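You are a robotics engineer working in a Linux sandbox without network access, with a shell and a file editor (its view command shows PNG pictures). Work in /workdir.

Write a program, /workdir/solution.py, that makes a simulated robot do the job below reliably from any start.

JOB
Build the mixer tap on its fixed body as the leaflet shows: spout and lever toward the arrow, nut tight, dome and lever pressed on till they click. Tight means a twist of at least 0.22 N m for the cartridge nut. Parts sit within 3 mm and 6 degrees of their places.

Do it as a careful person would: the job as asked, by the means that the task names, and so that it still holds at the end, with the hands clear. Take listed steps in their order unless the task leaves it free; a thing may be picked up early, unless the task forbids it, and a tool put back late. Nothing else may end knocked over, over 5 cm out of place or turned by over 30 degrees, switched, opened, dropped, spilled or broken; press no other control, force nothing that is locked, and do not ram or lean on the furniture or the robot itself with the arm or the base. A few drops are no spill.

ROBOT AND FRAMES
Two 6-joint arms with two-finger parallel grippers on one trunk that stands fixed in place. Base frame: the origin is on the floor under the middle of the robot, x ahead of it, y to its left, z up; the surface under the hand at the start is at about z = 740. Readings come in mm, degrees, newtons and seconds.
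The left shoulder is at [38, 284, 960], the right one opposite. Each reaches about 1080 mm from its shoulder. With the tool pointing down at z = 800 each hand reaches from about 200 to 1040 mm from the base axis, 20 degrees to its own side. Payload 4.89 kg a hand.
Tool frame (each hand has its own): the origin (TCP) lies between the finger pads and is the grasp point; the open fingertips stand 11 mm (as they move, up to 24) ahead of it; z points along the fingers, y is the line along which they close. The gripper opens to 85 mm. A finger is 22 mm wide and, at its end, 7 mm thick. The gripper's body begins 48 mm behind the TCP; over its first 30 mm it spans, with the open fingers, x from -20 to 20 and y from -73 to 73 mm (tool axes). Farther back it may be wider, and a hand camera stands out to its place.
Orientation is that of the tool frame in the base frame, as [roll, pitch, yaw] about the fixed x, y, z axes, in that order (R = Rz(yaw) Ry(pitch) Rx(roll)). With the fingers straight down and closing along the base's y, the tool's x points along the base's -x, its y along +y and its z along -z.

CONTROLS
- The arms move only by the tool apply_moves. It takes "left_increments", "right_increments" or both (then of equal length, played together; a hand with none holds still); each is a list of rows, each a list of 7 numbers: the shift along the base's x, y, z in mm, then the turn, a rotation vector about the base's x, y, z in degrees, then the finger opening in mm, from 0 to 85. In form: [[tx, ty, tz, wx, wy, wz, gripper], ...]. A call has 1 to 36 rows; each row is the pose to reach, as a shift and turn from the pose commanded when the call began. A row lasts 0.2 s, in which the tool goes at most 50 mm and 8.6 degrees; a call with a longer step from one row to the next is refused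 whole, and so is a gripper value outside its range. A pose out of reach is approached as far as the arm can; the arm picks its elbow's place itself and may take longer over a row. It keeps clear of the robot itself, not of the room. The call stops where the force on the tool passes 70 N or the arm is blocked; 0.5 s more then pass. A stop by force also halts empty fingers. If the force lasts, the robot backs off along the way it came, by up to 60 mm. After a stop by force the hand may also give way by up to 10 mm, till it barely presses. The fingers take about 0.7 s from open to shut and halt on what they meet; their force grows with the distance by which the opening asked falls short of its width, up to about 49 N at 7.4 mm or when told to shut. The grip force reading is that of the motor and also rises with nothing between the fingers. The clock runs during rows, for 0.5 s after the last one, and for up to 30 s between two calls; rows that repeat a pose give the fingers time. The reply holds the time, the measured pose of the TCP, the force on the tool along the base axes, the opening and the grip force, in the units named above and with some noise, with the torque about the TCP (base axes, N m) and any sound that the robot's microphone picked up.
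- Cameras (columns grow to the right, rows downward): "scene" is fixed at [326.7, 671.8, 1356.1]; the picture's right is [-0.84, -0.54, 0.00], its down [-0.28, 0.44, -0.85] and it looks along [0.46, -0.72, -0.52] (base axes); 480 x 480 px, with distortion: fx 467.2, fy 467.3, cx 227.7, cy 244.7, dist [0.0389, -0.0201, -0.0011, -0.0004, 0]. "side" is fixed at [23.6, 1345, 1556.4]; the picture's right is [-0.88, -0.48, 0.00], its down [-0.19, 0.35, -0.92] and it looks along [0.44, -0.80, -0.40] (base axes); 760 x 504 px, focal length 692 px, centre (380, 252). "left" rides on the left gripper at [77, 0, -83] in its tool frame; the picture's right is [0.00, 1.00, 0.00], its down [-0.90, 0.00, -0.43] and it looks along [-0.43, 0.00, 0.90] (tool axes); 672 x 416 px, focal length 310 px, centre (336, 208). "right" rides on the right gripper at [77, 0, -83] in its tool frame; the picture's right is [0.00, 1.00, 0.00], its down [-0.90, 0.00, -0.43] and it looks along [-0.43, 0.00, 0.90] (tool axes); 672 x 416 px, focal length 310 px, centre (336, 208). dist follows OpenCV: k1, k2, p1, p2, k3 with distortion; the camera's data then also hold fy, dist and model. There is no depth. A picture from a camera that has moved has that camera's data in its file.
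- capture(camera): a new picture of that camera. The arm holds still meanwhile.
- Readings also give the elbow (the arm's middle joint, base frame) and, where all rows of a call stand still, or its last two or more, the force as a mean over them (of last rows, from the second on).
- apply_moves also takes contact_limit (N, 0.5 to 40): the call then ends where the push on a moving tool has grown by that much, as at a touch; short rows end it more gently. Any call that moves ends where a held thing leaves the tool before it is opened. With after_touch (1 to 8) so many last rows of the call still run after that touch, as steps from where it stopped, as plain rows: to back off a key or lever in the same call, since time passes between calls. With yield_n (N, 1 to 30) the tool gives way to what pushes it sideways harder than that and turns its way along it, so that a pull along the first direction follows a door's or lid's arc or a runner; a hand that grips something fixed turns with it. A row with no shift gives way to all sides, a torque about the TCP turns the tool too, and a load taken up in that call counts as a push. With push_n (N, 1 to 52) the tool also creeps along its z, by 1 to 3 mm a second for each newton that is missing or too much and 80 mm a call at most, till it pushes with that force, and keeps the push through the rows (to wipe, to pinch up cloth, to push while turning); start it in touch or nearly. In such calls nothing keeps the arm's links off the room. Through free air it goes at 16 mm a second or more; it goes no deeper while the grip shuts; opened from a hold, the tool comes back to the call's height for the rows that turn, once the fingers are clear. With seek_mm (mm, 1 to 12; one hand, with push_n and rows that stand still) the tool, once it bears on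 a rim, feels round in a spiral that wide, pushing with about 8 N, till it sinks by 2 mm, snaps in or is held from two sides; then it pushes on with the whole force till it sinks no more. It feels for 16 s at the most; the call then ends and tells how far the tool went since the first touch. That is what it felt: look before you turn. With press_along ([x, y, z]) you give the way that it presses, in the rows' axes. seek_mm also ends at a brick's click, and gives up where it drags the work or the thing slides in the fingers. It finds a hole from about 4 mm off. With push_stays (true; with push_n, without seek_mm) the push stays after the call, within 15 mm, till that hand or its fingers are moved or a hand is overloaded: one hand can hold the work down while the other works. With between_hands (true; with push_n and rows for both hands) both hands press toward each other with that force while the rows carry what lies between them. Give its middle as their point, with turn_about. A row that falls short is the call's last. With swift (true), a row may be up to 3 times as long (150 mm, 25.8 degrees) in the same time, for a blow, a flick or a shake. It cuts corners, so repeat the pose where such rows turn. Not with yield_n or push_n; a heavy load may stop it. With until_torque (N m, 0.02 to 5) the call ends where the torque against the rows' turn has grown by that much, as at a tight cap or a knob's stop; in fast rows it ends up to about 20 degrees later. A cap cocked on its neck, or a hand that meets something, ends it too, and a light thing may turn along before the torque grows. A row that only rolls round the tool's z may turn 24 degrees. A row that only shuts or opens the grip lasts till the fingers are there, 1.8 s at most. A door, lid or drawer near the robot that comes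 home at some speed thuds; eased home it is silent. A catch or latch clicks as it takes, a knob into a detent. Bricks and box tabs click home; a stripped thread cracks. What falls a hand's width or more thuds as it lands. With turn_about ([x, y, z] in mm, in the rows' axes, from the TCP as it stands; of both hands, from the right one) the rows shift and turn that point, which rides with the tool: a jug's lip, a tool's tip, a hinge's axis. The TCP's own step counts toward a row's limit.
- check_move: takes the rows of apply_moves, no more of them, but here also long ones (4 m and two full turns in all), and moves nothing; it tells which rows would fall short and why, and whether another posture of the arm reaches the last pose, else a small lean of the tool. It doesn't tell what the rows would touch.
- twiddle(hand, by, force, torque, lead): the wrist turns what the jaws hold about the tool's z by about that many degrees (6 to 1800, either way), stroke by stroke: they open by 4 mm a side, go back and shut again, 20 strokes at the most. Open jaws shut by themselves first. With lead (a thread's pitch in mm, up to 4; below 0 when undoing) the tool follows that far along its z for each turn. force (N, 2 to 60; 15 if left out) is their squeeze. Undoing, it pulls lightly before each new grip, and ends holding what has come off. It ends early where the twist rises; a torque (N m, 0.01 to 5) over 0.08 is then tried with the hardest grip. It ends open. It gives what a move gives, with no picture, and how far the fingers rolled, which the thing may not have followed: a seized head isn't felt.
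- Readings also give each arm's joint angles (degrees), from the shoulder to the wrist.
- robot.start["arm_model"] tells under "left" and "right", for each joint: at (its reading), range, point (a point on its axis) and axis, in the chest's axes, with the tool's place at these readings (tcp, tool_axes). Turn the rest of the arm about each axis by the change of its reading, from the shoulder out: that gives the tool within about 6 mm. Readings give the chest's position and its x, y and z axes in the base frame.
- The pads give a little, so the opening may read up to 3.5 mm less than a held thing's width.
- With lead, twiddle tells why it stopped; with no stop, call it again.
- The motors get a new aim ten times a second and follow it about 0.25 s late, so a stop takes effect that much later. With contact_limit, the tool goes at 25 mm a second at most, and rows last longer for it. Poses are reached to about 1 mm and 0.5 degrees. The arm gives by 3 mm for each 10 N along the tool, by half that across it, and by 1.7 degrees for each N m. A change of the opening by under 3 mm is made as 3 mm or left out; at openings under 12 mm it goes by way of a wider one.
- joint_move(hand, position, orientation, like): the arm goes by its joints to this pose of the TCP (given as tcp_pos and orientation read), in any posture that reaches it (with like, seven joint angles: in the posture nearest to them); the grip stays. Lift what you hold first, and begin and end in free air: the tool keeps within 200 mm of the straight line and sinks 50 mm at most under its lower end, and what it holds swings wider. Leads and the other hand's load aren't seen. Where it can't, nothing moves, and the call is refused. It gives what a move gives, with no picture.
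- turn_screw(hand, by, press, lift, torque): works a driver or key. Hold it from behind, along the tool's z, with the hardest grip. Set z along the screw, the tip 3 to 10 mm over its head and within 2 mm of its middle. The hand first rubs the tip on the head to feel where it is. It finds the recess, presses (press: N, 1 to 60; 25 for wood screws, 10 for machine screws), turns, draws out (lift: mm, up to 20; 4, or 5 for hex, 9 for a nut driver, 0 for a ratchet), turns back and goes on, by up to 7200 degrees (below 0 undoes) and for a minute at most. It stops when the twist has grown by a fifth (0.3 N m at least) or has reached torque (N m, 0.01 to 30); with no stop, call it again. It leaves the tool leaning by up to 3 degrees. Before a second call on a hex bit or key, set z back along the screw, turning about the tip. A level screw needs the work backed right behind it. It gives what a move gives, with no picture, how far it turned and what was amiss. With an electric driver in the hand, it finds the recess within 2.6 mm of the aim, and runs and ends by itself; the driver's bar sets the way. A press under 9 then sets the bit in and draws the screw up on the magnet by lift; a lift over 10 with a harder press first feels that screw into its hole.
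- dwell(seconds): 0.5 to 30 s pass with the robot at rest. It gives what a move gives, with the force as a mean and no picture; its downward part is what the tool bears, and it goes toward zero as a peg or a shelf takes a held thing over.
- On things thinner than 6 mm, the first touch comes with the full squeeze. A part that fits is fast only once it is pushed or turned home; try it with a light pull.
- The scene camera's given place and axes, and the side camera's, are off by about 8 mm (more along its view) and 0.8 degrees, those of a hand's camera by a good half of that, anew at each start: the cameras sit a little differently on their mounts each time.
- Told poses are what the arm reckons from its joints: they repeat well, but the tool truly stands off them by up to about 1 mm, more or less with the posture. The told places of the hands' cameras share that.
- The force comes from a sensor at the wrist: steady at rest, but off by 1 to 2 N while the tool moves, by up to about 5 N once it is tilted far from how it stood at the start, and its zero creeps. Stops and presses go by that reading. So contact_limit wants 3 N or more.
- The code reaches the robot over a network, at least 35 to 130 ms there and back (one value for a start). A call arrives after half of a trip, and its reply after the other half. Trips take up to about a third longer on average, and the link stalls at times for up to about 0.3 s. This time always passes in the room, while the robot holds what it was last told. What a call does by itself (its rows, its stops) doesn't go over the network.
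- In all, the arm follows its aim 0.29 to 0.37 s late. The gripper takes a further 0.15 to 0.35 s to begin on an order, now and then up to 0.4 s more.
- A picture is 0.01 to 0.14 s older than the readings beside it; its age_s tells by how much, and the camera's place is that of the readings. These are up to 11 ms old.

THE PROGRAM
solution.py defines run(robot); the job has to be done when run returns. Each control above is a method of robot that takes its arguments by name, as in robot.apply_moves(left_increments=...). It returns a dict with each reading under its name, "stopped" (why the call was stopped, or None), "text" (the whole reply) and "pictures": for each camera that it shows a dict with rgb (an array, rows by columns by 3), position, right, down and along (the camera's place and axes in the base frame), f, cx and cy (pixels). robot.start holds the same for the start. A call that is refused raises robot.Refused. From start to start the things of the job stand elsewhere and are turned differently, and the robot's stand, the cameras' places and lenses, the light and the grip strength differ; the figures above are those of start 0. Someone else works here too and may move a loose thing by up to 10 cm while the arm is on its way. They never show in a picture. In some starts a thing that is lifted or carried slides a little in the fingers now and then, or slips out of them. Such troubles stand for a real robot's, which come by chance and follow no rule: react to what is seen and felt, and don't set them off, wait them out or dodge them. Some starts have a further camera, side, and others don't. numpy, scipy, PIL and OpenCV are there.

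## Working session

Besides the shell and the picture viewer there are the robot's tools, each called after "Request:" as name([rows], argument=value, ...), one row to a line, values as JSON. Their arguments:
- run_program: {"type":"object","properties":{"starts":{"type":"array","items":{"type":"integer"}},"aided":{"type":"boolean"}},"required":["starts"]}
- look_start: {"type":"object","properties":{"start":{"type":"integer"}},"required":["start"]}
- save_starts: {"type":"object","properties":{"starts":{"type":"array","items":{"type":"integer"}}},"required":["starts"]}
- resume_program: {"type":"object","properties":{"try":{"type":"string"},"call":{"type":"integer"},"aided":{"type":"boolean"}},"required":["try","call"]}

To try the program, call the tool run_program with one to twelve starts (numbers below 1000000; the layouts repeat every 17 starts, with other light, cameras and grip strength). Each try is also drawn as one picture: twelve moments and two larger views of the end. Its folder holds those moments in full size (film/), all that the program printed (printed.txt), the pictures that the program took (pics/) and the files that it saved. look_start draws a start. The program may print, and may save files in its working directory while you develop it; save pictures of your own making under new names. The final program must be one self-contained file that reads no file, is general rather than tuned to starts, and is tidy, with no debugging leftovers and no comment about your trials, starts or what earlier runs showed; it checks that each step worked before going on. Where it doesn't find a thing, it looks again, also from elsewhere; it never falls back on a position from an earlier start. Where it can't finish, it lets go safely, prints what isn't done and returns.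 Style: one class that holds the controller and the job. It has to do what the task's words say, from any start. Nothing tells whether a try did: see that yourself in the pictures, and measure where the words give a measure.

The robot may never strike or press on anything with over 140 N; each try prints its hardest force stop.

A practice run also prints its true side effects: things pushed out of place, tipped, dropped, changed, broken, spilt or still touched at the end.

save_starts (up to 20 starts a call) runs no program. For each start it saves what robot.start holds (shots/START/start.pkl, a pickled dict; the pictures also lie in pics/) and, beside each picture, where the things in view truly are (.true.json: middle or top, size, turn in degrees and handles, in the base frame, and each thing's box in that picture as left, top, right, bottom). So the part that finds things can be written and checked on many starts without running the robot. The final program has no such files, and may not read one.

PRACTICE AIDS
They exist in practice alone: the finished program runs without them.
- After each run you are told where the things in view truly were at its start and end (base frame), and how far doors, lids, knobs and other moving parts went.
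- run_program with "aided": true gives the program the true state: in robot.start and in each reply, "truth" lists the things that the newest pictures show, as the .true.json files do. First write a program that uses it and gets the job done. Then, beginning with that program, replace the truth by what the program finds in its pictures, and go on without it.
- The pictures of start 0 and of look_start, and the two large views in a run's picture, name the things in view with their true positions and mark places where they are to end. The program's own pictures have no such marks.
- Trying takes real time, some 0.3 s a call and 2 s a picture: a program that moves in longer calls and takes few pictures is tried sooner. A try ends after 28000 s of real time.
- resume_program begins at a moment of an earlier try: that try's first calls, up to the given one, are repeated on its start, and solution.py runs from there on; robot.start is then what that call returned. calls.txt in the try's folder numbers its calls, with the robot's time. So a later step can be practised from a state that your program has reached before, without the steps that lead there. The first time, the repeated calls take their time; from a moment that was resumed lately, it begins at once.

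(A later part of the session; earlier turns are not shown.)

```bash
cd /workdir/dev && cat p2.py
```

```text
class TapBuilder:
    """The robot's controls, what is known of the table, and the steps of the job."""

    def __init__(self, robot):
        self.robot, self.state = robot, robot.start
        self.opening, self.skew = dict.fromkeys(SIDE, 85.), dict.fromkeys(SIDE, np.zeros(6))
        self.mount, self.wood = {}, dict.fromkeys(SIDE, 0.)
        self.body, self.fixtures, self.loose, self.built = None, {}, {}, {}
        self.holder = self.held = self.in_hand = None
        self.doubted, self.troubles, self.clicked = [], 0, False

    # Controls

    def call(self, control, **arguments):
        """Runs a control and tells whether it ran to its end."""
        self.state = getattr(self.robot, control)(**arguments)
        self.clicked |= any(word in str(self.state.get('heard')) for word in ('snap', 'click'))
        if self.holder and self.width(self.holder) < PARTS[self.held]['width'] - 3.5:
            name, self.holder, self.held = self.held, None, None
            raise RuntimeError(f'the {name} left the fingers')
        return not self.state['stopped']

    def rows(self, hand, steps, **options):
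        rows = [[*map(float, step), float(self.opening[hand])] for step in steps]
        return self.call('apply_moves', **{hand + '_increments': rows}, **options)

    def tool(self, hand):
        axes = Rotation.from_euler('xyz', self.state[hand + '_orientation'], degrees=True).as_matrix()
        return nudged(pose(self.state[hand + '_tcp_pos'], axes), self.skew[hand])

    def width(self, hand):
        return self.state[hand + '_gripper_width']

    def force(self, hand):
        self.rows(hand, np.zeros((3, 6)))
        return np.array(self.state[hand + '_force'])

    def grip(self, hand, opening):
        if abs(opening - self.opening[hand]) > 1:
            self.opening[hand] = np.clip(opening, 0, 85)
            self.rows(hand, np.zeros((3, 6)))

    def release(self):
        hand, name, self.holder, self.held = self.holder, self.held, None, None
        self.grip(hand, PARTS[name]['width'] + 16)

    def shift(self, hand, step, pace=10., **options):
        """A short straight move, by a shift or a shift and turn, at so many mm a row."""
        step = np.r_[step, 0, 0, 0][:6]
        count = int(min(max(size(step[:3]) / pace, size(step[3:]) / 5), 34)) + 1
        return self.rows(hand, [step * min(k / count, 1) for k in range(1, count + 2)], **options)

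    def push(self, force, rows=10):
        """Pushes along the left tool's z, and tells how far it sank."""
        before = self.tool('left')[2, 3]
        self.rows('left', np.zeros((rows, 6)), push_n=force)
        return before - self.tool('left')[2, 3]

    def look(self, hand):
        picture = self.robot.capture(camera=hand)['pictures'][hand]
        U, _, V = np.linalg.svd(np.array([picture[axis] for axis in ('right', 'down', 'along')]).T)
        tool = pose(picture['position'], U @ V) @ inv(CAMERA)
        self.skew[hand] = self.skew[hand] + step_to(self.tool(hand), tool)
        view = dict(tool=tool, f=picture['f'], centre=np.array([picture['cx'], picture['cy']]) - .5,
                    image=np.sqrt(picture['rgb'].astype(np.float32) / 255 + .02), hues=hues(picture['rgb']),
                    fingers=moved(fingers(self.width(hand)), tool))
        return self.developed(hand, view)

    def developed(self, hand, view, margin=5):
        view = dict(view, T=view['tool'] @ self.mount.get(hand, CAMERA), colours=colour_maps(view['hues'] - self.wood[hand]))
        return dict(view, free=free_pixels(view, margin))

    # Moving about

    def scene(self, without=None):
        """Everything that stands on the table."""
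        parts = [moved(PARTS[name]['shape'], T) for name, T in {**self.loose, **self.built}.items()
                 if name not in (without, self.held)]
        return sum([*self.fixtures.values(), *parts], [])

    def travel(self, hand, goal):
        """Goes to a tool pose, or as far above it as keeps the hand and its load clear of the scene."""
        points = np.vstack(hand_skin(round(self.width(hand))))
        if self.holder == hand:
            points = np.vstack([points, place(self.in_hand, skin(PARTS[self.held]['shape'], 3))])
        heights = np.maximum(widened(height_map(self.scene()), 14), 780 if self.holder else 815)
        wide = widened(heights, 40)
        path = route(hand, self.tool(hand), goal, 25)
        need = np.array([T[2, 3] + max(0, 12 - gap_under(place(T, points), heights),
                                       60 - gap_under(posture(hand, T)[2], wide)) for T in path])
        apart = np.abs(np.arange(len(path)) - np.arange(len(path))[:, None])
        levels = (need - 20 * np.maximum(apart - 1, 0)).max(1)
        levels = np.minimum(levels, np.where(apart[-1] < 2, need.max(), np.inf))
        lift = levels[0] - path[0][2, 3]
        if lift > 3 and not self.shift(hand, lift * Z):
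            raise RuntimeError(f'the {hand} hand was stopped as it rose')
        start, path = self.tool(hand), [raised(T, z - T[2, 3]) for T, z in zip(path, levels)][1:]
        path += [raised(path[-1], z - levels[-1]) for z in np.linspace(levels[-1], need[-1], 3)]
        while path:
            stretch, path = path[:20], path[20:]
            if not self.rows(hand, [step_to(start, T) for T in stretch]):
                raise RuntimeError(f'the {hand} hand was stopped on its way')
            start = stretch[-1]

    def park(self, hand):
        if size(self.tool(hand)[:3, 3] - PARKED[hand]) > 20:
            self.travel(hand, pointing_down(PARKED[hand]))

    def use(self, hand, opening):
        """Gets the other hand out of the way, and opens this one in free air."""
        self.park('left' if hand == 'right' else 'right')
        if abs(opening - self.opening[hand]) > 1:
            self.travel(hand, self.tool(hand))
            self.grip(hand, opening)

    def clear_poses(self, name, T, options):
        """Of options (cost, hand, tool pose), the cheapest that is in reach and leaves the hand most room."""
        width, around = PARTS[name]['width'], height_map(self.scene(name))
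        own = widened(height_map(moved(PARTS[name]['shape'], T)), 4) if T is not None else TABLE
        maps = {margin: widened(around, margin) for margin in (2, 6, 10, 50)}
        (open_fingers, body), shut_fingers = hand_skin(round(width) + 20), hand_skin(round(width))[0]
        ranked = [(cost + extra, margin, hand, tool) for cost, hand, tool in options
                  for margin, extra in ((10, 0), (6, 15), (2, 60))]
        for _, margin, hand, tool in sorted(ranked, key=lambda option: option[0]):
            _, reached, arm = posture(hand, tool)
            if not (reached and posture(hand, raised(tool, 90))[1] and gap_under(arm, maps[50]) > 58):
                continue
            heights = np.maximum(maps[margin], own)
            if (gap_under(place(tool, open_fingers), heights) > -.5 and gap_under(place(tool, body), heights) > 8
                    and gap_under(place(tool, shut_fingers), maps[max(margin - 4, 2)]) > (-.5 if T is not None else -9)):
                return hand, tool
        raise RuntimeError(f'no hand has room at the {name}')

    # Looking

    def survey(self, hand, offset):
        """Views of the table from all round. The first good set also calibrates the camera."""
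        self.use(hand, 85)
        views = []
        for x, y, z, yaw, lean in SURVEY[hand]:
            self.travel(hand, pointing_down(offset + (x, y, z), yaw, lean))
            views.append(self.look(hand))
        if hand not in self.mount:
            mount, mismatch = calibrate([self.developed(hand, view, 24) for view in views], CAMERA)
            if mismatch > 1:
                raise RuntimeError(f'the {hand} camera could not be calibrated')
            self.mount[hand] = mount
            self.wood[hand] = np.median([view['hues'][10:240:4, 100:570:4] for view in views], (0, 1, 2))
        return [self.developed(hand, view) for view in views]

    def map_table(self):
        """Finds the fixtures and the parts that are still loose, each time from somewhat other places."""
        offset = turn(140 * self.troubles * Z) @ X * 25 * (self.troubles > 0)
        views = self.survey('right', offset) + self.survey('left', offset)
        slices = functools.cache(functools.partial(level_slice, views))
        if self.body is None:
            self.body = find_body(views, slices)
        peg = candidates(views, slices, PEG, [(pose(TABLE * Z), CELLS)], range(0, 360, 5))[0][1]
        self.fixtures.update(block=moved(BLOCK + BRACKETS, self.body), body=moved(BODY, self.body), peg=moved(PEG, peg),
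                             leaflet=moved(LEAFLET, find_leaflet(views, slices)))
        self.loose = {}
        self.loose = find_parts(views, slices, [name for name in PARTS if name not in self.built],
                                sum([self.fixtures[key] for key in ('block', 'body', 'peg', 'leaflet')], []),
                                self.fixtures['body'], self.doubted)
        rings = np.array([T[:3, 3] for name, T in self.loose.items() if 'ring' in name and abs(T[2, 3] - RAILS) < 1.5])
        if len(rings) == 3:
            along = np.linalg.svd(rings - rings.mean(0))[2][0]
            self.fixtures['rest'] = moved(REST, pose(rings.mean(0), turn(heading(along) * Z)))

    def track(self, name, views):
        """Measures a loose part again from close by."""
        shape, T, others = PARTS[name]['shape'], self.loose[name], self.scene(name)
        steps = [(0, 0, 0, 0, 0, yaw) for yaw in {'cartridge': (0, 22, 45, 67), 'nut': (0, 15)}.get(name, [0])]
        T, quality = best_fit(views, shape, T, steps, FREE if name == 'spout' else FLAT, others)
        if quality < .3 or colour_share(views[-1:], moved(shape, T), others) < .25:
            self.doubted.append((name, T[:3, 3]))
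            raise RuntimeError(f'the {name} is not where it was seen')
        self.loose[name] = T

    def find_lug(self):
        """Looks at each side of the cartridge in turn, to tell which one has the lug."""
        at, views = self.loose['cartridge'][:3, 3], []
        bearing = posture('left', pointing_down(at))[0]
        self.travel('left', pointing_down(at + 105 * Z, bearing))
        self.track('cartridge', [self.look('left')])
        rolls = sorted(wrap(heading(self.loose['cartridge'][:3, 0]) - bearing + np.arange(4) * 90))
        for roll in rolls:
            self.travel('left', pointing_down(at + 105 * Z, bearing + np.clip(roll, -ROLL, ROLL)))
            views.append(self.look('left'))
        self.track('cartridge', views)
        sides = [self.loose['cartridge'] @ pose(axes=turn(yaw * Z)) for yaw in (0, 90, 180, 270)]
        evidence = [lug_evidence(max(views, key=lambda view: local(T, view['T'][:3, 3])[0]), T) for T in sides]
        if max(evidence) < .08:
            raise RuntimeError("the cartridge's lug was not seen")
        self.loose['cartridge'] = sides[np.argmax(evidence)]

    def measure_hold(self, view):
        """Measures how the part lies in the fingers, and tells whether the view showed it."""
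        to_tool = inv(view['tool'])
        view = dict(view, T=to_tool @ view['T'], tool=np.eye(4), fingers=moved(view['fingers'], to_tool))
        shape, others, slack = PARTS[self.held]['shape'], moved(self.scene(), to_tool), (2, 1, .3, .05, 3, 3)
        T, quality = fit([view], shape, self.in_hand, slack, others=others)
        if quality < .45:
            steps = [(x, 0, z, 0, tilt, 0) for x, z, tilt in itertools.product((-4, 0, 4), (-4, 0, 4), (-12, 0, 12))]
            T, quality = best_fit([view], shape, self.in_hand, steps, slack, others)
        if quality > .3:
            self.in_hand = T
        return quality > .3

    def measure_tap(self, views):
        """Measures where the tap's axis stands as the left hand sees it."""
        inner = [name for name in self.built if name in ('cartridge', 'nut', 'dome')]
        shape = BODY + sum([moved(PARTS[name]['shape'], inv(self.body) @ self.built[name]) for name in inner], [])
        others = sum([moved(PARTS[name]['shape'], T) for name, T in self.built.items() if name not in inner], [])
        T = self.body
        for view in views:
            load = moved(PARTS[self.held]['shape'], view['tool'] @ self.in_hand) if self.held else []
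            view['fingers'] = view['fingers'][:2 * len(FINGER)] + load
        T, quality = fit(views, shape, T, (3, 3, .02, .01, .01, .01), (4, 2.5, 1.5, 1.5), others)
        if quality > .25 and size(T[:3, 3] - self.body[:3, 3]) < 4:
            self.built = {name: T @ inv(self.body) @ seat for name, seat in self.built.items()}
            self.body = T

    def view_of_tap(self):
        self.use('left', 85)
        self.travel('left', pointing_down(self.body[:3, 3] + (-45, 0, 130)))
        view = self.look('left')
        self.measure_tap([view])
        return view

    # Taking and putting down

    def seat(self, name, in_hand=None):
        """The pose of a part on the tap. A round part is turned so that the hand stands at ease."""
        part = PARTS[name]
        if part['aim'] is not None:
            return self.body @ pose(part['seat'] * Z, turn(part['aim'] * Z))
        return pose(self.body[:3, 3] + part['seat'] * Z, turn(-yaw_of(inv(in_hand)) * Z))

    def plan_grip(self, name):
        """The hand and tool pose to take a part with, and whether it can be mounted from that grip."""
        part, T, options, direct = PARTS[name], self.loose[name], [], []
        leans = (0, 8, -8, 16, -16, 24, -24, 32, -32)
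        for hand, yaw, lean, tips in itertools.product(SIDE, part['yaws'], leans, part['tips']):
            grip = grip_pose(part, yaw, lean, tips)
            cost = abs(lean) + 20 * part['tips'].index(tips) + abs(wrap(yaw_of(T @ grip) - 50 * self.troubles)) / 40
            if part['yaws'] is ENDWISE:
                cost += abs(wrap(2 * yaw)) / 8 + 3 * ((abs(wrap(yaw)) < 90) == (name == 'lever'))
            if hand == 'left' and lean == 0 and posture(hand, self.seat(name, inv(grip)) @ grip)[1]:
                options.append((cost, hand, T @ grip))
                direct.append(options[-1][2])
            else:
                options.append((cost + 70, hand, T @ grip))
        hand, tool = self.clear_poses(name, T, options)
        return hand, tool, any(tool is option for option in direct)

    def take(self, name):
        """Grips a part, and tells whether it can be mounted from this grip."""
        part, views = PARTS[name], []
        hand, tool, direct = self.plan_grip(name)
        if name == 'cartridge' and direct:
            self.use('left', part['width'] + 20)
            self.find_lug()
            hand, tool, direct = self.plan_grip(name)
        self.use(hand, part['width'] + 20)
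        self.travel(hand, tool)
        if name == 'cartridge' and not direct or name == 'nut':
            self.track(name, [self.look(hand)])
            hand, tool, still_direct = self.plan_grip(name)
            direct = still_direct and (direct or name == 'nut')
            self.use(hand, part['width'] + 20)
            self.travel(hand, tool)
        grip = inv(self.loose[name]) @ tool
        for height in (None, 0):
            views.append(self.look(hand))
            self.follow_up(name, views)
            step = step_to(self.tool(hand), self.loose[name] @ grip)
            if height is None:
                self.shift(hand, step * (1, 1, 0, 1, 1, 1))
                step = step * (0, 0, 1, 0, 0, 0)
            if (size(step[:3]) > .8 or size(step[3:]) > 1) and not self.shift(hand, step, 5, contact_limit=6):
                if size(step_to(self.tool(hand), self.loose[name] @ grip)[:3]) > 3:
                    raise RuntimeError(f'the hand met something on its way down to the {name}')
        self.grip(hand, part['width'] - (6 if 'ring' in name else 10))
        if abs(self.width(hand) - part['width']) > 2:
            self.doubted.append((name, self.loose[name][:3, 3]))
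            self.grip(hand, part['width'] + 20)
            raise RuntimeError(f'the fingers did not shut on the {name}')
        self.holder, self.held, self.in_hand = hand, name, inv(grip)
        return direct

    def follow_up(self, name, views):
        shape, T, others = PARTS[name]['shape'], self.loose[name], self.scene(name)
        T, quality = fit(views[-1:], shape, T, (2, 2, .3, .3, .3, 2) if name == 'spout' else FLAT, (9, 6, 4, 2.5, 1.5), others)
        if quality < .3 or colour_share(views[-1:], moved(shape, T), others) < .25:
            self.doubted.append((name, T[:3, 3]))
            raise RuntimeError(f'the {name} is not where it was seen')
        self.loose[name] = T

    def put_down(self):
        """Sets the held part on a free place of the table, in easy reach of the left hand."""
        hand, name = self.holder, self.held
        self.travel(hand, self.tool(hand))
        self.measure_hold(self.look(hand))
        now, shape = self.tool(hand) @ self.in_hand, PARTS[name]['shape']
        lie = pose(SPOUT_LIES[0][0] * Z, turn(SPOUT_LIES[0][1] * Y)) if name == 'spout' else pose(TABLE * Z)
        room, points = distance_transform_edt(height_map(self.scene()) <= TABLE) * CELL, skin(shape, 12)
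        options = []
        for x, y, yaw in itertools.product(range(460, 721, 20), range(-180, 421, 20), range(-90, 91, 30)):
            T = pose((x, y, 0), turn((heading(now[:3, 0]) + yaw) * Z)) @ lie
            free = room[cell_of(place(T, points))].min()
            if free > 25 and np.hypot(x - 60, y - 420) < 860 and place(T, points)[:, 0].min() > 420:
                options.append((size(T[:3, 3] - now[:3, 3]) / 20 + abs(yaw) / 10 - min(free, 75), hand, T @ inv(self.in_hand)))
        tool = self.clear_poses(name, None, options)[1]
        self.travel(hand, tool)
        step = step_to(self.tool(hand), tool)
        if self.shift(hand, step + np.r_[8 * Z, 0, 0, 0], 5, contact_limit=5):
            self.shift(hand, -12 * Z, 1.5, contact_limit=4)
        self.loose[name] = tool @ self.in_hand
        self.release()

    # Mounting

    def present(self, name, miss):
        """Holds the part over the tap, in line with it."""
        goal = raised(self.seat(name, self.in_hand), 94 - PARTS[name]['seat']) @ inv(self.in_hand)
        self.travel('left', goal @ pose((-40, 40, 0)))
        views = []
        for _ in range(2):
            views.append(self.look('left'))
            if not self.measure_hold(views[-1]):
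                raise RuntimeError(f'the {name} does not lie right in the fingers')
            self.measure_tap(views)
            goal = pose(miss) @ raised(self.seat(name, self.in_hand), 94 - PARTS[name]['seat']) @ inv(self.in_hand)
            if len(views) == 1:
                self.travel('left', goal)
        self.shift('left', step_to(self.tool('left'), goal) * (1, 1, 0, 1, 1, 1))

    def height_left(self, name):
        """How far the held part has yet to go down till it bears, or till the hand can follow no farther."""
        part, tool = PARTS[name], self.tool('left')
        seat = self.body[2, 3] + part['seat']
        return min((tool @ self.in_hand)[2, 3] - seat - part['proud'],
                   tool[2, 3] - tip(part['width']) - seat - 1.5, tool[2, 3] - self.body[2, 3] - 42)

    def lower(self, name):
        """Lowers the part gently, giving way to what guides it, and tells whether it got there."""
        unloaded = self.force('left')
        for _ in range(6):
            if self.height_left(name) < 1 or self.shift('left', -self.height_left(name) * Z, 4, contact_limit=5):
                break
            before = self.height_left(name)
            if before < 1:
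                break
            self.shift('left', -3 * Z, 1)
            force = self.force('left') - unloaded
            if size(force[:2]) > 2.5:
                self.shift('left', .15 * force * (1, 1, 0))
            elif before - self.height_left(name) < .7:
                break
        seen = self.measure_hold(self.look('left'))
        T = self.tool('left') @ self.in_hand
        return seen and self.height_left(name) < 3 and size(T[:2, 3] - self.body[:2, 3]) < 3 and tilt_of(T) < 7

    def set_on(self, name):
        for miss in (0 * X, 0 * X):
            self.present(name, miss)
            if self.lower(name):
                return
        raise RuntimeError(f'the {name} does not go on')

    def push_home(self):
        """Pushes the cartridge in till more force takes it no deeper."""
        force = 16
        for _ in range(14):
            if self.push(force) < .5:
                if force > 50 or force > 25 and self.height_left('cartridge') < 2 - PARTS['cartridge']['proud']:
                    break
                force = min(force + 9, 52)
        self.shift('left', .3 * max(self.force('left')[2], 0) * Z)

    def tighten(self):
        """Screws the nut down till the twist reaches the torque."""
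        for _ in range(4):
            self.call('twiddle', hand='left', by=900, force=20, torque=NUT_TORQUE, lead=NUT_LEAD)
            self.opening['left'] = self.width('left')
            if 'torque' in str(self.state['stopped']):
                return
        raise RuntimeError('the nut does not come tight')

    def press_on(self, name):
        """Presses the dome or the lever down with the fingertips till it clicks."""
        opening, top = (30, 28) if name == 'dome' else (14, 24.5)
        self.use('left', opening)
        goal = raised(pose(self.built[name][:3, 3], self.tool('left')[:3, :3]), top + tip(opening) + 8)
        goal = pointing_down(goal[:3, 3], yaw_of(goal))
        self.travel('left', goal)
        if self.shift('left', step_to(self.tool('left'), goal), 4, contact_limit=5):
            self.shift('left', -12 * Z, 1.5, contact_limit=4)
        for force in (15, 24, 33, 42, 52, 52):
            if self.clicked:
                return
            self.push(force, 8)
        if not self.clicked:
            raise RuntimeError(f'the {name} does not click')

    def offset_on_tap(self, name):
        """How far a part stands above its seat and is turned from it, as a picture shows."""
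        view, seat = self.view_of_tap(), self.built[name]
        steps = [(0, 0, z, 0, 0, 0) for z in (0, 5)]
        T, quality = best_fit([view], PARTS[name]['shape'], seat, steps, (.1, .1, 9, .1, .1, 9), self.scene(name))
        return (T[2, 3] - seat[2, 3], wrap(heading(T[:3, 0]) - heading(seat[:3, 0]))) if quality > .25 else (np.inf, 0)

    def mount_part(self, name):
        for _ in range(3):
            if name not in self.loose:
                raise RuntimeError(f'the {name} was not found')
            if self.take(name):
                break
            self.put_down()
        else:
            raise RuntimeError(f'the left hand cannot take the {name}')
        self.clicked = False
        self.set_on(name)
        if name == 'cartridge':
            self.push_home()
        self.built[name] = self.seat(name, self.in_hand)
        del self.loose[name]
        if name == 'nut':
            self.push(6, 4)
            self.holder = self.held = None
            self.tighten()
        else:
            self.release()
        if name in ('dome', 'lever'):
            self.press_on(name)
        self.offset_on_tap(name)

    def build(self):
        mapped = False
        for name in PARTS:
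            for _ in range(3):
                try:
                    if not mapped:
                        self.map_table()
                    mapped = True
                    self.mount_part(name)
                    break
                except RuntimeError as trouble:
                    print(f'Trying again: {trouble}.')
                    self.troubles, mapped = self.troubles + 1, False
                    if self.holder:
                        self.put_down()
                    if name in self.built:
                        break
            else:
                print('Not done:', name)
                break
        for hand in SIDE:
            self.park(hand)


def run(robot):
    TapBuilder(robot).build()
```

```bash
cd /workdir/dev && cat p3.py && cat lg.py && sed -n '/^def find_parts/,$p' old/p1b.py
```

```text
# ---- development only ----
import pickle, time, sys
np.set_printoptions(suppress=True, linewidth=220, precision=2)
import builtins
OUT = open('log.txt', 'w')
def print(*a):
    builtins.print(*a, file=OUT, flush=True)
    if str(a[0]).startswith(('Try', 'Not', 'END')): builtins.print(*a)
LOG = []; CUR = {'n': 0, 'b': None}
def P(T): return f"({T[0,3]:.1f},{T[1,3]:.1f},{T[2,3]:.1f}|t{tilt_of(T) if T[2,2]>0 else 180-tilt_of(T):.1f} y{heading(T[:3,0]):.1f})"
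_fit = fit
def fit(views, shape, T, slack, reaches=(6, 4, 2.5, 1.5, 1.5), others=()):
    R, q = _fit(views, shape, T, slack, reaches, others)
    who = sys._getframe(1).f_code.co_name
    if who == '<listcomp>': who = sys._getframe(3).f_code.co_name
    if who not in ('candidates', 'find_body'):
        LOG.append(dict(who=who, views=[{k: v[k] for k in ('T', 'tool', 'f', 'centre', 'fingers', 'n', 'wood')} for v in views], shape=shape, T0=T, T=R, q=q, slack=slack, others=others, held=CUR['b'].held))
        CUR['fits'] = CUR.get('fits', []) + [(q, who, [v['n'] for v in views], step_to(T, R), R)]
    return R, q
def flush():
    F = CUR.pop('fits', [])
    if F:
        q, who, n, d, R = max(F, key=lambda f: f[0]); print(f'   {who} x{len(F)} pic{n} q{q:.2f} d{d} -> {P(R)}')
_cs = colour_share
def colour_share(*a):
    c = _cs(*a); flush(); print(f'   colour {c:.2f}'); return c
_le = lug_evidence
def lug_evidence(*a):
    c = _le(*a); print(f'   lug {c:.2f}'); return c
class Dev(TapBuilder):
    def look(self, hand):
        v = super().look(hand); CUR['n'] += 1; v['n'] = CUR['n']; return v
    def developed(self, hand, view, margin=5):
        return dict(super().developed(hand, view, margin), wood=self.wood[hand])
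    def call(self, control, **a):
        hand = a.get('hand') or ('left' if 'left_increments' in a else 'right')
        try: return super().call(control, **a)
        finally:
            CUR['calls'] = CUR.get('calls', 0) + 1
            s = self.state; opt = {k: v for k, v in a.items() if not k.endswith('increments')}
            if self.held == 'spout': print('     spout', s[hand+'_tcp_pos'], s[hand+'_grasp_force'], s[hand+'_force'], s[hand+'_wrist_torque'])
            if s['stopped'] or s.get('heard') or 'push_n' in opt or control != 'apply_moves':
                print(f"   [{CUR['calls'] + CUR['n']}] {hand} {opt} {s[hand+'_tcp_pos']} F{s[hand+'_force']} w{self.width(hand)} {s.get('heard') or ''} {s.get('fingers rolled','')} {(s['stopped'] or '')[:75]}")
    def force(self, hand):
        f = super().force(hand); print('   force', f, 'z', self.state[hand + '_tcp_pos'][2]); return f
def traced(name):
    f = getattr(TapBuilder, name)
    def g(self, *a):
        if name in ('take', 'put_down', 'present', 'map_table', 'press_on'): print(f"{name} {a[:1]} [{CUR.get('calls', 0) + CUR['n']}] t={self.state['time_s']:.0f} cpu={time.process_time():.0f}")
        try: r = f(self, *a)
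        finally: flush()
        if name == 'plan_grip': print(f'   plan {r[0]} {P(r[1])} direct={r[2]}')
        if name == 'lower': print(f'   lower {r} left {self.height_left(a[0]):.1f} at {P(self.tool("left") @ self.in_hand)}')
        if name == 'take': print(f'   shut w{self.width(self.holder)} f{self.state[self.holder + "_grasp_force"]}')
        if name == 'put_down': print('   down', P(self.tool('left')), P(self.tool('right')))
        if name == 'offset_on_tap': print(f'   ON TAP {a[0]} {np.array(r)}')
        if name == 'map_table': print('   body', P(self.body), *[f'{k}{P(T)}' for k, T in self.loose.items()])
        return r
    setattr(Dev, name, g)
for _n in ('take', 'put_down', 'present', 'map_table', 'press_on', 'plan_grip', 'lower', 'offset_on_tap', 'measure_hold', 'measure_tap', 'track'): traced(_n)
def run(robot):
    CUR['b'] = b = Dev(robot)
    try: b.build()
    finally:
        print(f"END t={b.state['time_s']:.0f} cpu={time.process_time():.0f} pics={CUR['n']} troubles={b.troubles}")
        pickle.dump(dict(log=LOG, mount=b.mount, wood=b.wood), open('log.pkl', 'wb'))
import sys,time,pickle,glob,json
exec(open('/workdir/dev/p1.py').read()+open('/workdir/dev/p1b.py').read())
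from mont import mont
np.set_printoptions(suppress=True, linewidth=200, precision=2)
def P(T): return f"({T[0,3]:.1f},{T[1,3]:.1f},{T[2,3]:.1f}|t{tilt_of(T) if T[2,2]>0 else 180-tilt_of(T):.1f} y{heading(T[:3,0]):.1f})"
class Run:
    def __init__(s,tag):
        s.d=glob.glob(f'/workdir/runs/{tag}')[0] if '_' in tag else sorted(glob.glob(f'/workdir/runs/*_start{tag}/log.pkl'))[-1][:-8]
        D=pickle.load(open(s.d+'/log.pkl','rb')); s.log,s.mount,s.wood=D['log'],D['mount'],D['wood']
        s.pics=[p for p in sorted(glob.glob(s.d+'/pics/*.png'),key=lambda p:int(p.split('/')[-1].split('_')[0])) if not p.split('/')[-1].startswith('000_')]
    def rgb(s,n): return cv2.imread(s.pics[n-1])[:,:,::-1]
    def view(s,v):
        rgb=s.rgb(v['n']); v=dict(v,rgb=rgb,hues=hues(rgb),image=np.sqrt(rgb.astype(np.float32)/255+.02),colours=colour_maps(hues(rgb)-v['wood']))
        v['free']=free_pixels(dict(v,fingers=v['fingers'][:8]),5); return v
    def raw(s,n,w=85):
        j=json.load(open(s.pics[n-1][:-3]+'json')); h='left' if 'left' in s.pics[n-1].split('/')[-1] else 'right'
        U,_,V=np.linalg.svd(np.array([j[a] for a in('right','down','along')]).T); tool=pose(j['position'],U@V)@inv(CAMERA)
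        return s.view(dict(n=n,tool=tool,T=tool@s.mount[h],f=j['f'],centre=np.array([j['cx'],j['cy']])-.5,fingers=moved(fingers(w),tool),wood=s.wood[h]))
    def best(s,n,who=None):
        c=[e for e in s.log if e['views'][-1]['n']==n and (who is None or who in e['who'])]
        return max(c,key=lambda e:e['q'])
def overlay(v,shape,T,others=(),scale=2,pad=25,dots=True):
    sh=moved(shape,T); eye=v['T'][:3,3]; pts,al=outline(sh,2,eye); k=visible(v,pts,sh+list(others)); pts,al=pts[k],al[k]
    uv=project(v,pts if len(pts) else T[None,:3,3]); lo=np.maximum(uv.min(0)-pad,0).astype(int); hi=(uv.max(0)+pad).astype(int)
    im=cv2.resize((255*(v['rgb'][lo[1]:hi[1],lo[0]:hi[0],::-1]/255.)**.8).astype(np.uint8),None,fx=scale,fy=scale,interpolation=cv2.INTER_CUBIC)
    if dots and len(pts):
        nr=unit(project(v,pts+.1*al)-uv)[:,::-1]*(1,-1); o,c=nearest_edges(v['image'],uv,nr,1.5)
        for p,oo,cc in zip(uv,o,c):
            q=((p-lo+.5)*scale-.5)*4; cv2.circle(im,(int(q[0]),int(q[1])),4,(0,255,0) if abs(oo)<.7 and cc>.4 else (0,0,255),-1,cv2.LINE_AA,2)
    return im
if __name__=='__main__':
    # lg.py START scale ncols  n[:who] | rN ...
    ims=[];lab=[]; r=Run(sys.argv[1]); sc=float(sys.argv[2])
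    for a in sys.argv[4:]:
        if a[0]=='s': r=Run(a[1:]); continue
        if a[0]=='r': ims.append(cv2.resize(r.rgb(int(a[1:]))[:,:,::-1],None,fx=sc/2,fy=sc/2)); lab.append(a); continue
        n,_,who=a.partition(':'); e=r.best(int(n),who or None)
        for v in e['views']: ims.append(overlay(r.view(v),e['shape'],e['T'],e['others'],sc)); lab.append(f"{v['n']} q{e['q']:.2f}")
    mont(ims,int(sys.argv[3]),'/tmp/a.png',1,lab)
def find_parts(views, slices, names, fixtures, taken, doubted):
    """Poses of the named parts. No two may share a place, and places that proved wrong count for less."""
    ground = height_map(fixtures)[tuple(CELLS.T)]
    found = {}
    for kind, name in {id(PARTS[name]['shape']): name for name in names}.items():
        part = PARTS[name]
        lies = [(pose(z * Z), CELLS[np.abs(ground - z) < 1]) for z in (TABLE, PEG_BOARD, BLOCK_TOP)]
        if 'ring' in name:
            lies.append((pose(RAILS * Z), CELLS[ground <= RAILS + 1]))
        if name == 'spout':
            lies = [(pose(z * Z, turn(tilt * Y)), CELLS) for z, tilt in SPOUT_LIES]
        found[kind] = candidates(views, slices, part['shape'], lies, range(0, part['period'] or 1, 4),
                                 FREE if name == 'spout' else FLAT, 6)
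    offers = [(merit * .4 ** sum(other == name and size(at - T[:3, 3]) < 15 for other, at in doubted), name, T)
              for name in names for merit, T in found[id(PARTS[name]['shape'])]]
    places, taken = {}, list(taken)
    for merit, name, T in sorted(offers, key=lambda offer: -offer[0]):
        if merit > .1 and name not in places and min(size((solid['T'] - T)[:2, 3]) for solid in taken) > 30:
            places[name] = T
            taken += moved(PARTS[name]['shape'], T)
    return places


def lug_evidence(view, T):
    """In a view that faces it: how much less blue the place of the cartridge's lug is than the wall beside it."""
    spots = np.array([(x, y, z) for x, z in ((20.2, 28), (20.2, 31), (20.2, 34), (19, 36)) for y in (-1.2, 0, 1.2)])
    lug, *beside = [sample(view['hues'], project(view, place(T, spots @ turn(yaw * Z))[None]))[0, :, 0].mean()
                    for yaw in (0, -24, 24)]
    return lug - max(beside)


def best_fit(views, shape, T, steps, slack, others):
    """The best of the fits that begin at a pose and these steps away from it."""
    fits = [fit(views, shape, nudged(T, np.array(step, float)), slack, others=others) for step in steps]
    return max(fits, key=lambda entry: entry[1])


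def grip_pose(part, yaw, lean, tips):
    """The tool's pose in a part's frame. Leaning, it takes the part near the lower corner of the fingertips."""
    T = pointing_down((0, 0, 0), yaw, lean)
    along = np.clip(lean / 2, -6, 6)
    height = tips + (11 - abs(along)) * abs(T[2, 0])
    return pose(height * Z - place(T, (along, 0, tip(part['width']))), T[:3, :3])


def gap_under(points, heights):
    return (points[:, 2] - heights[cell_of(points)]).min()
```

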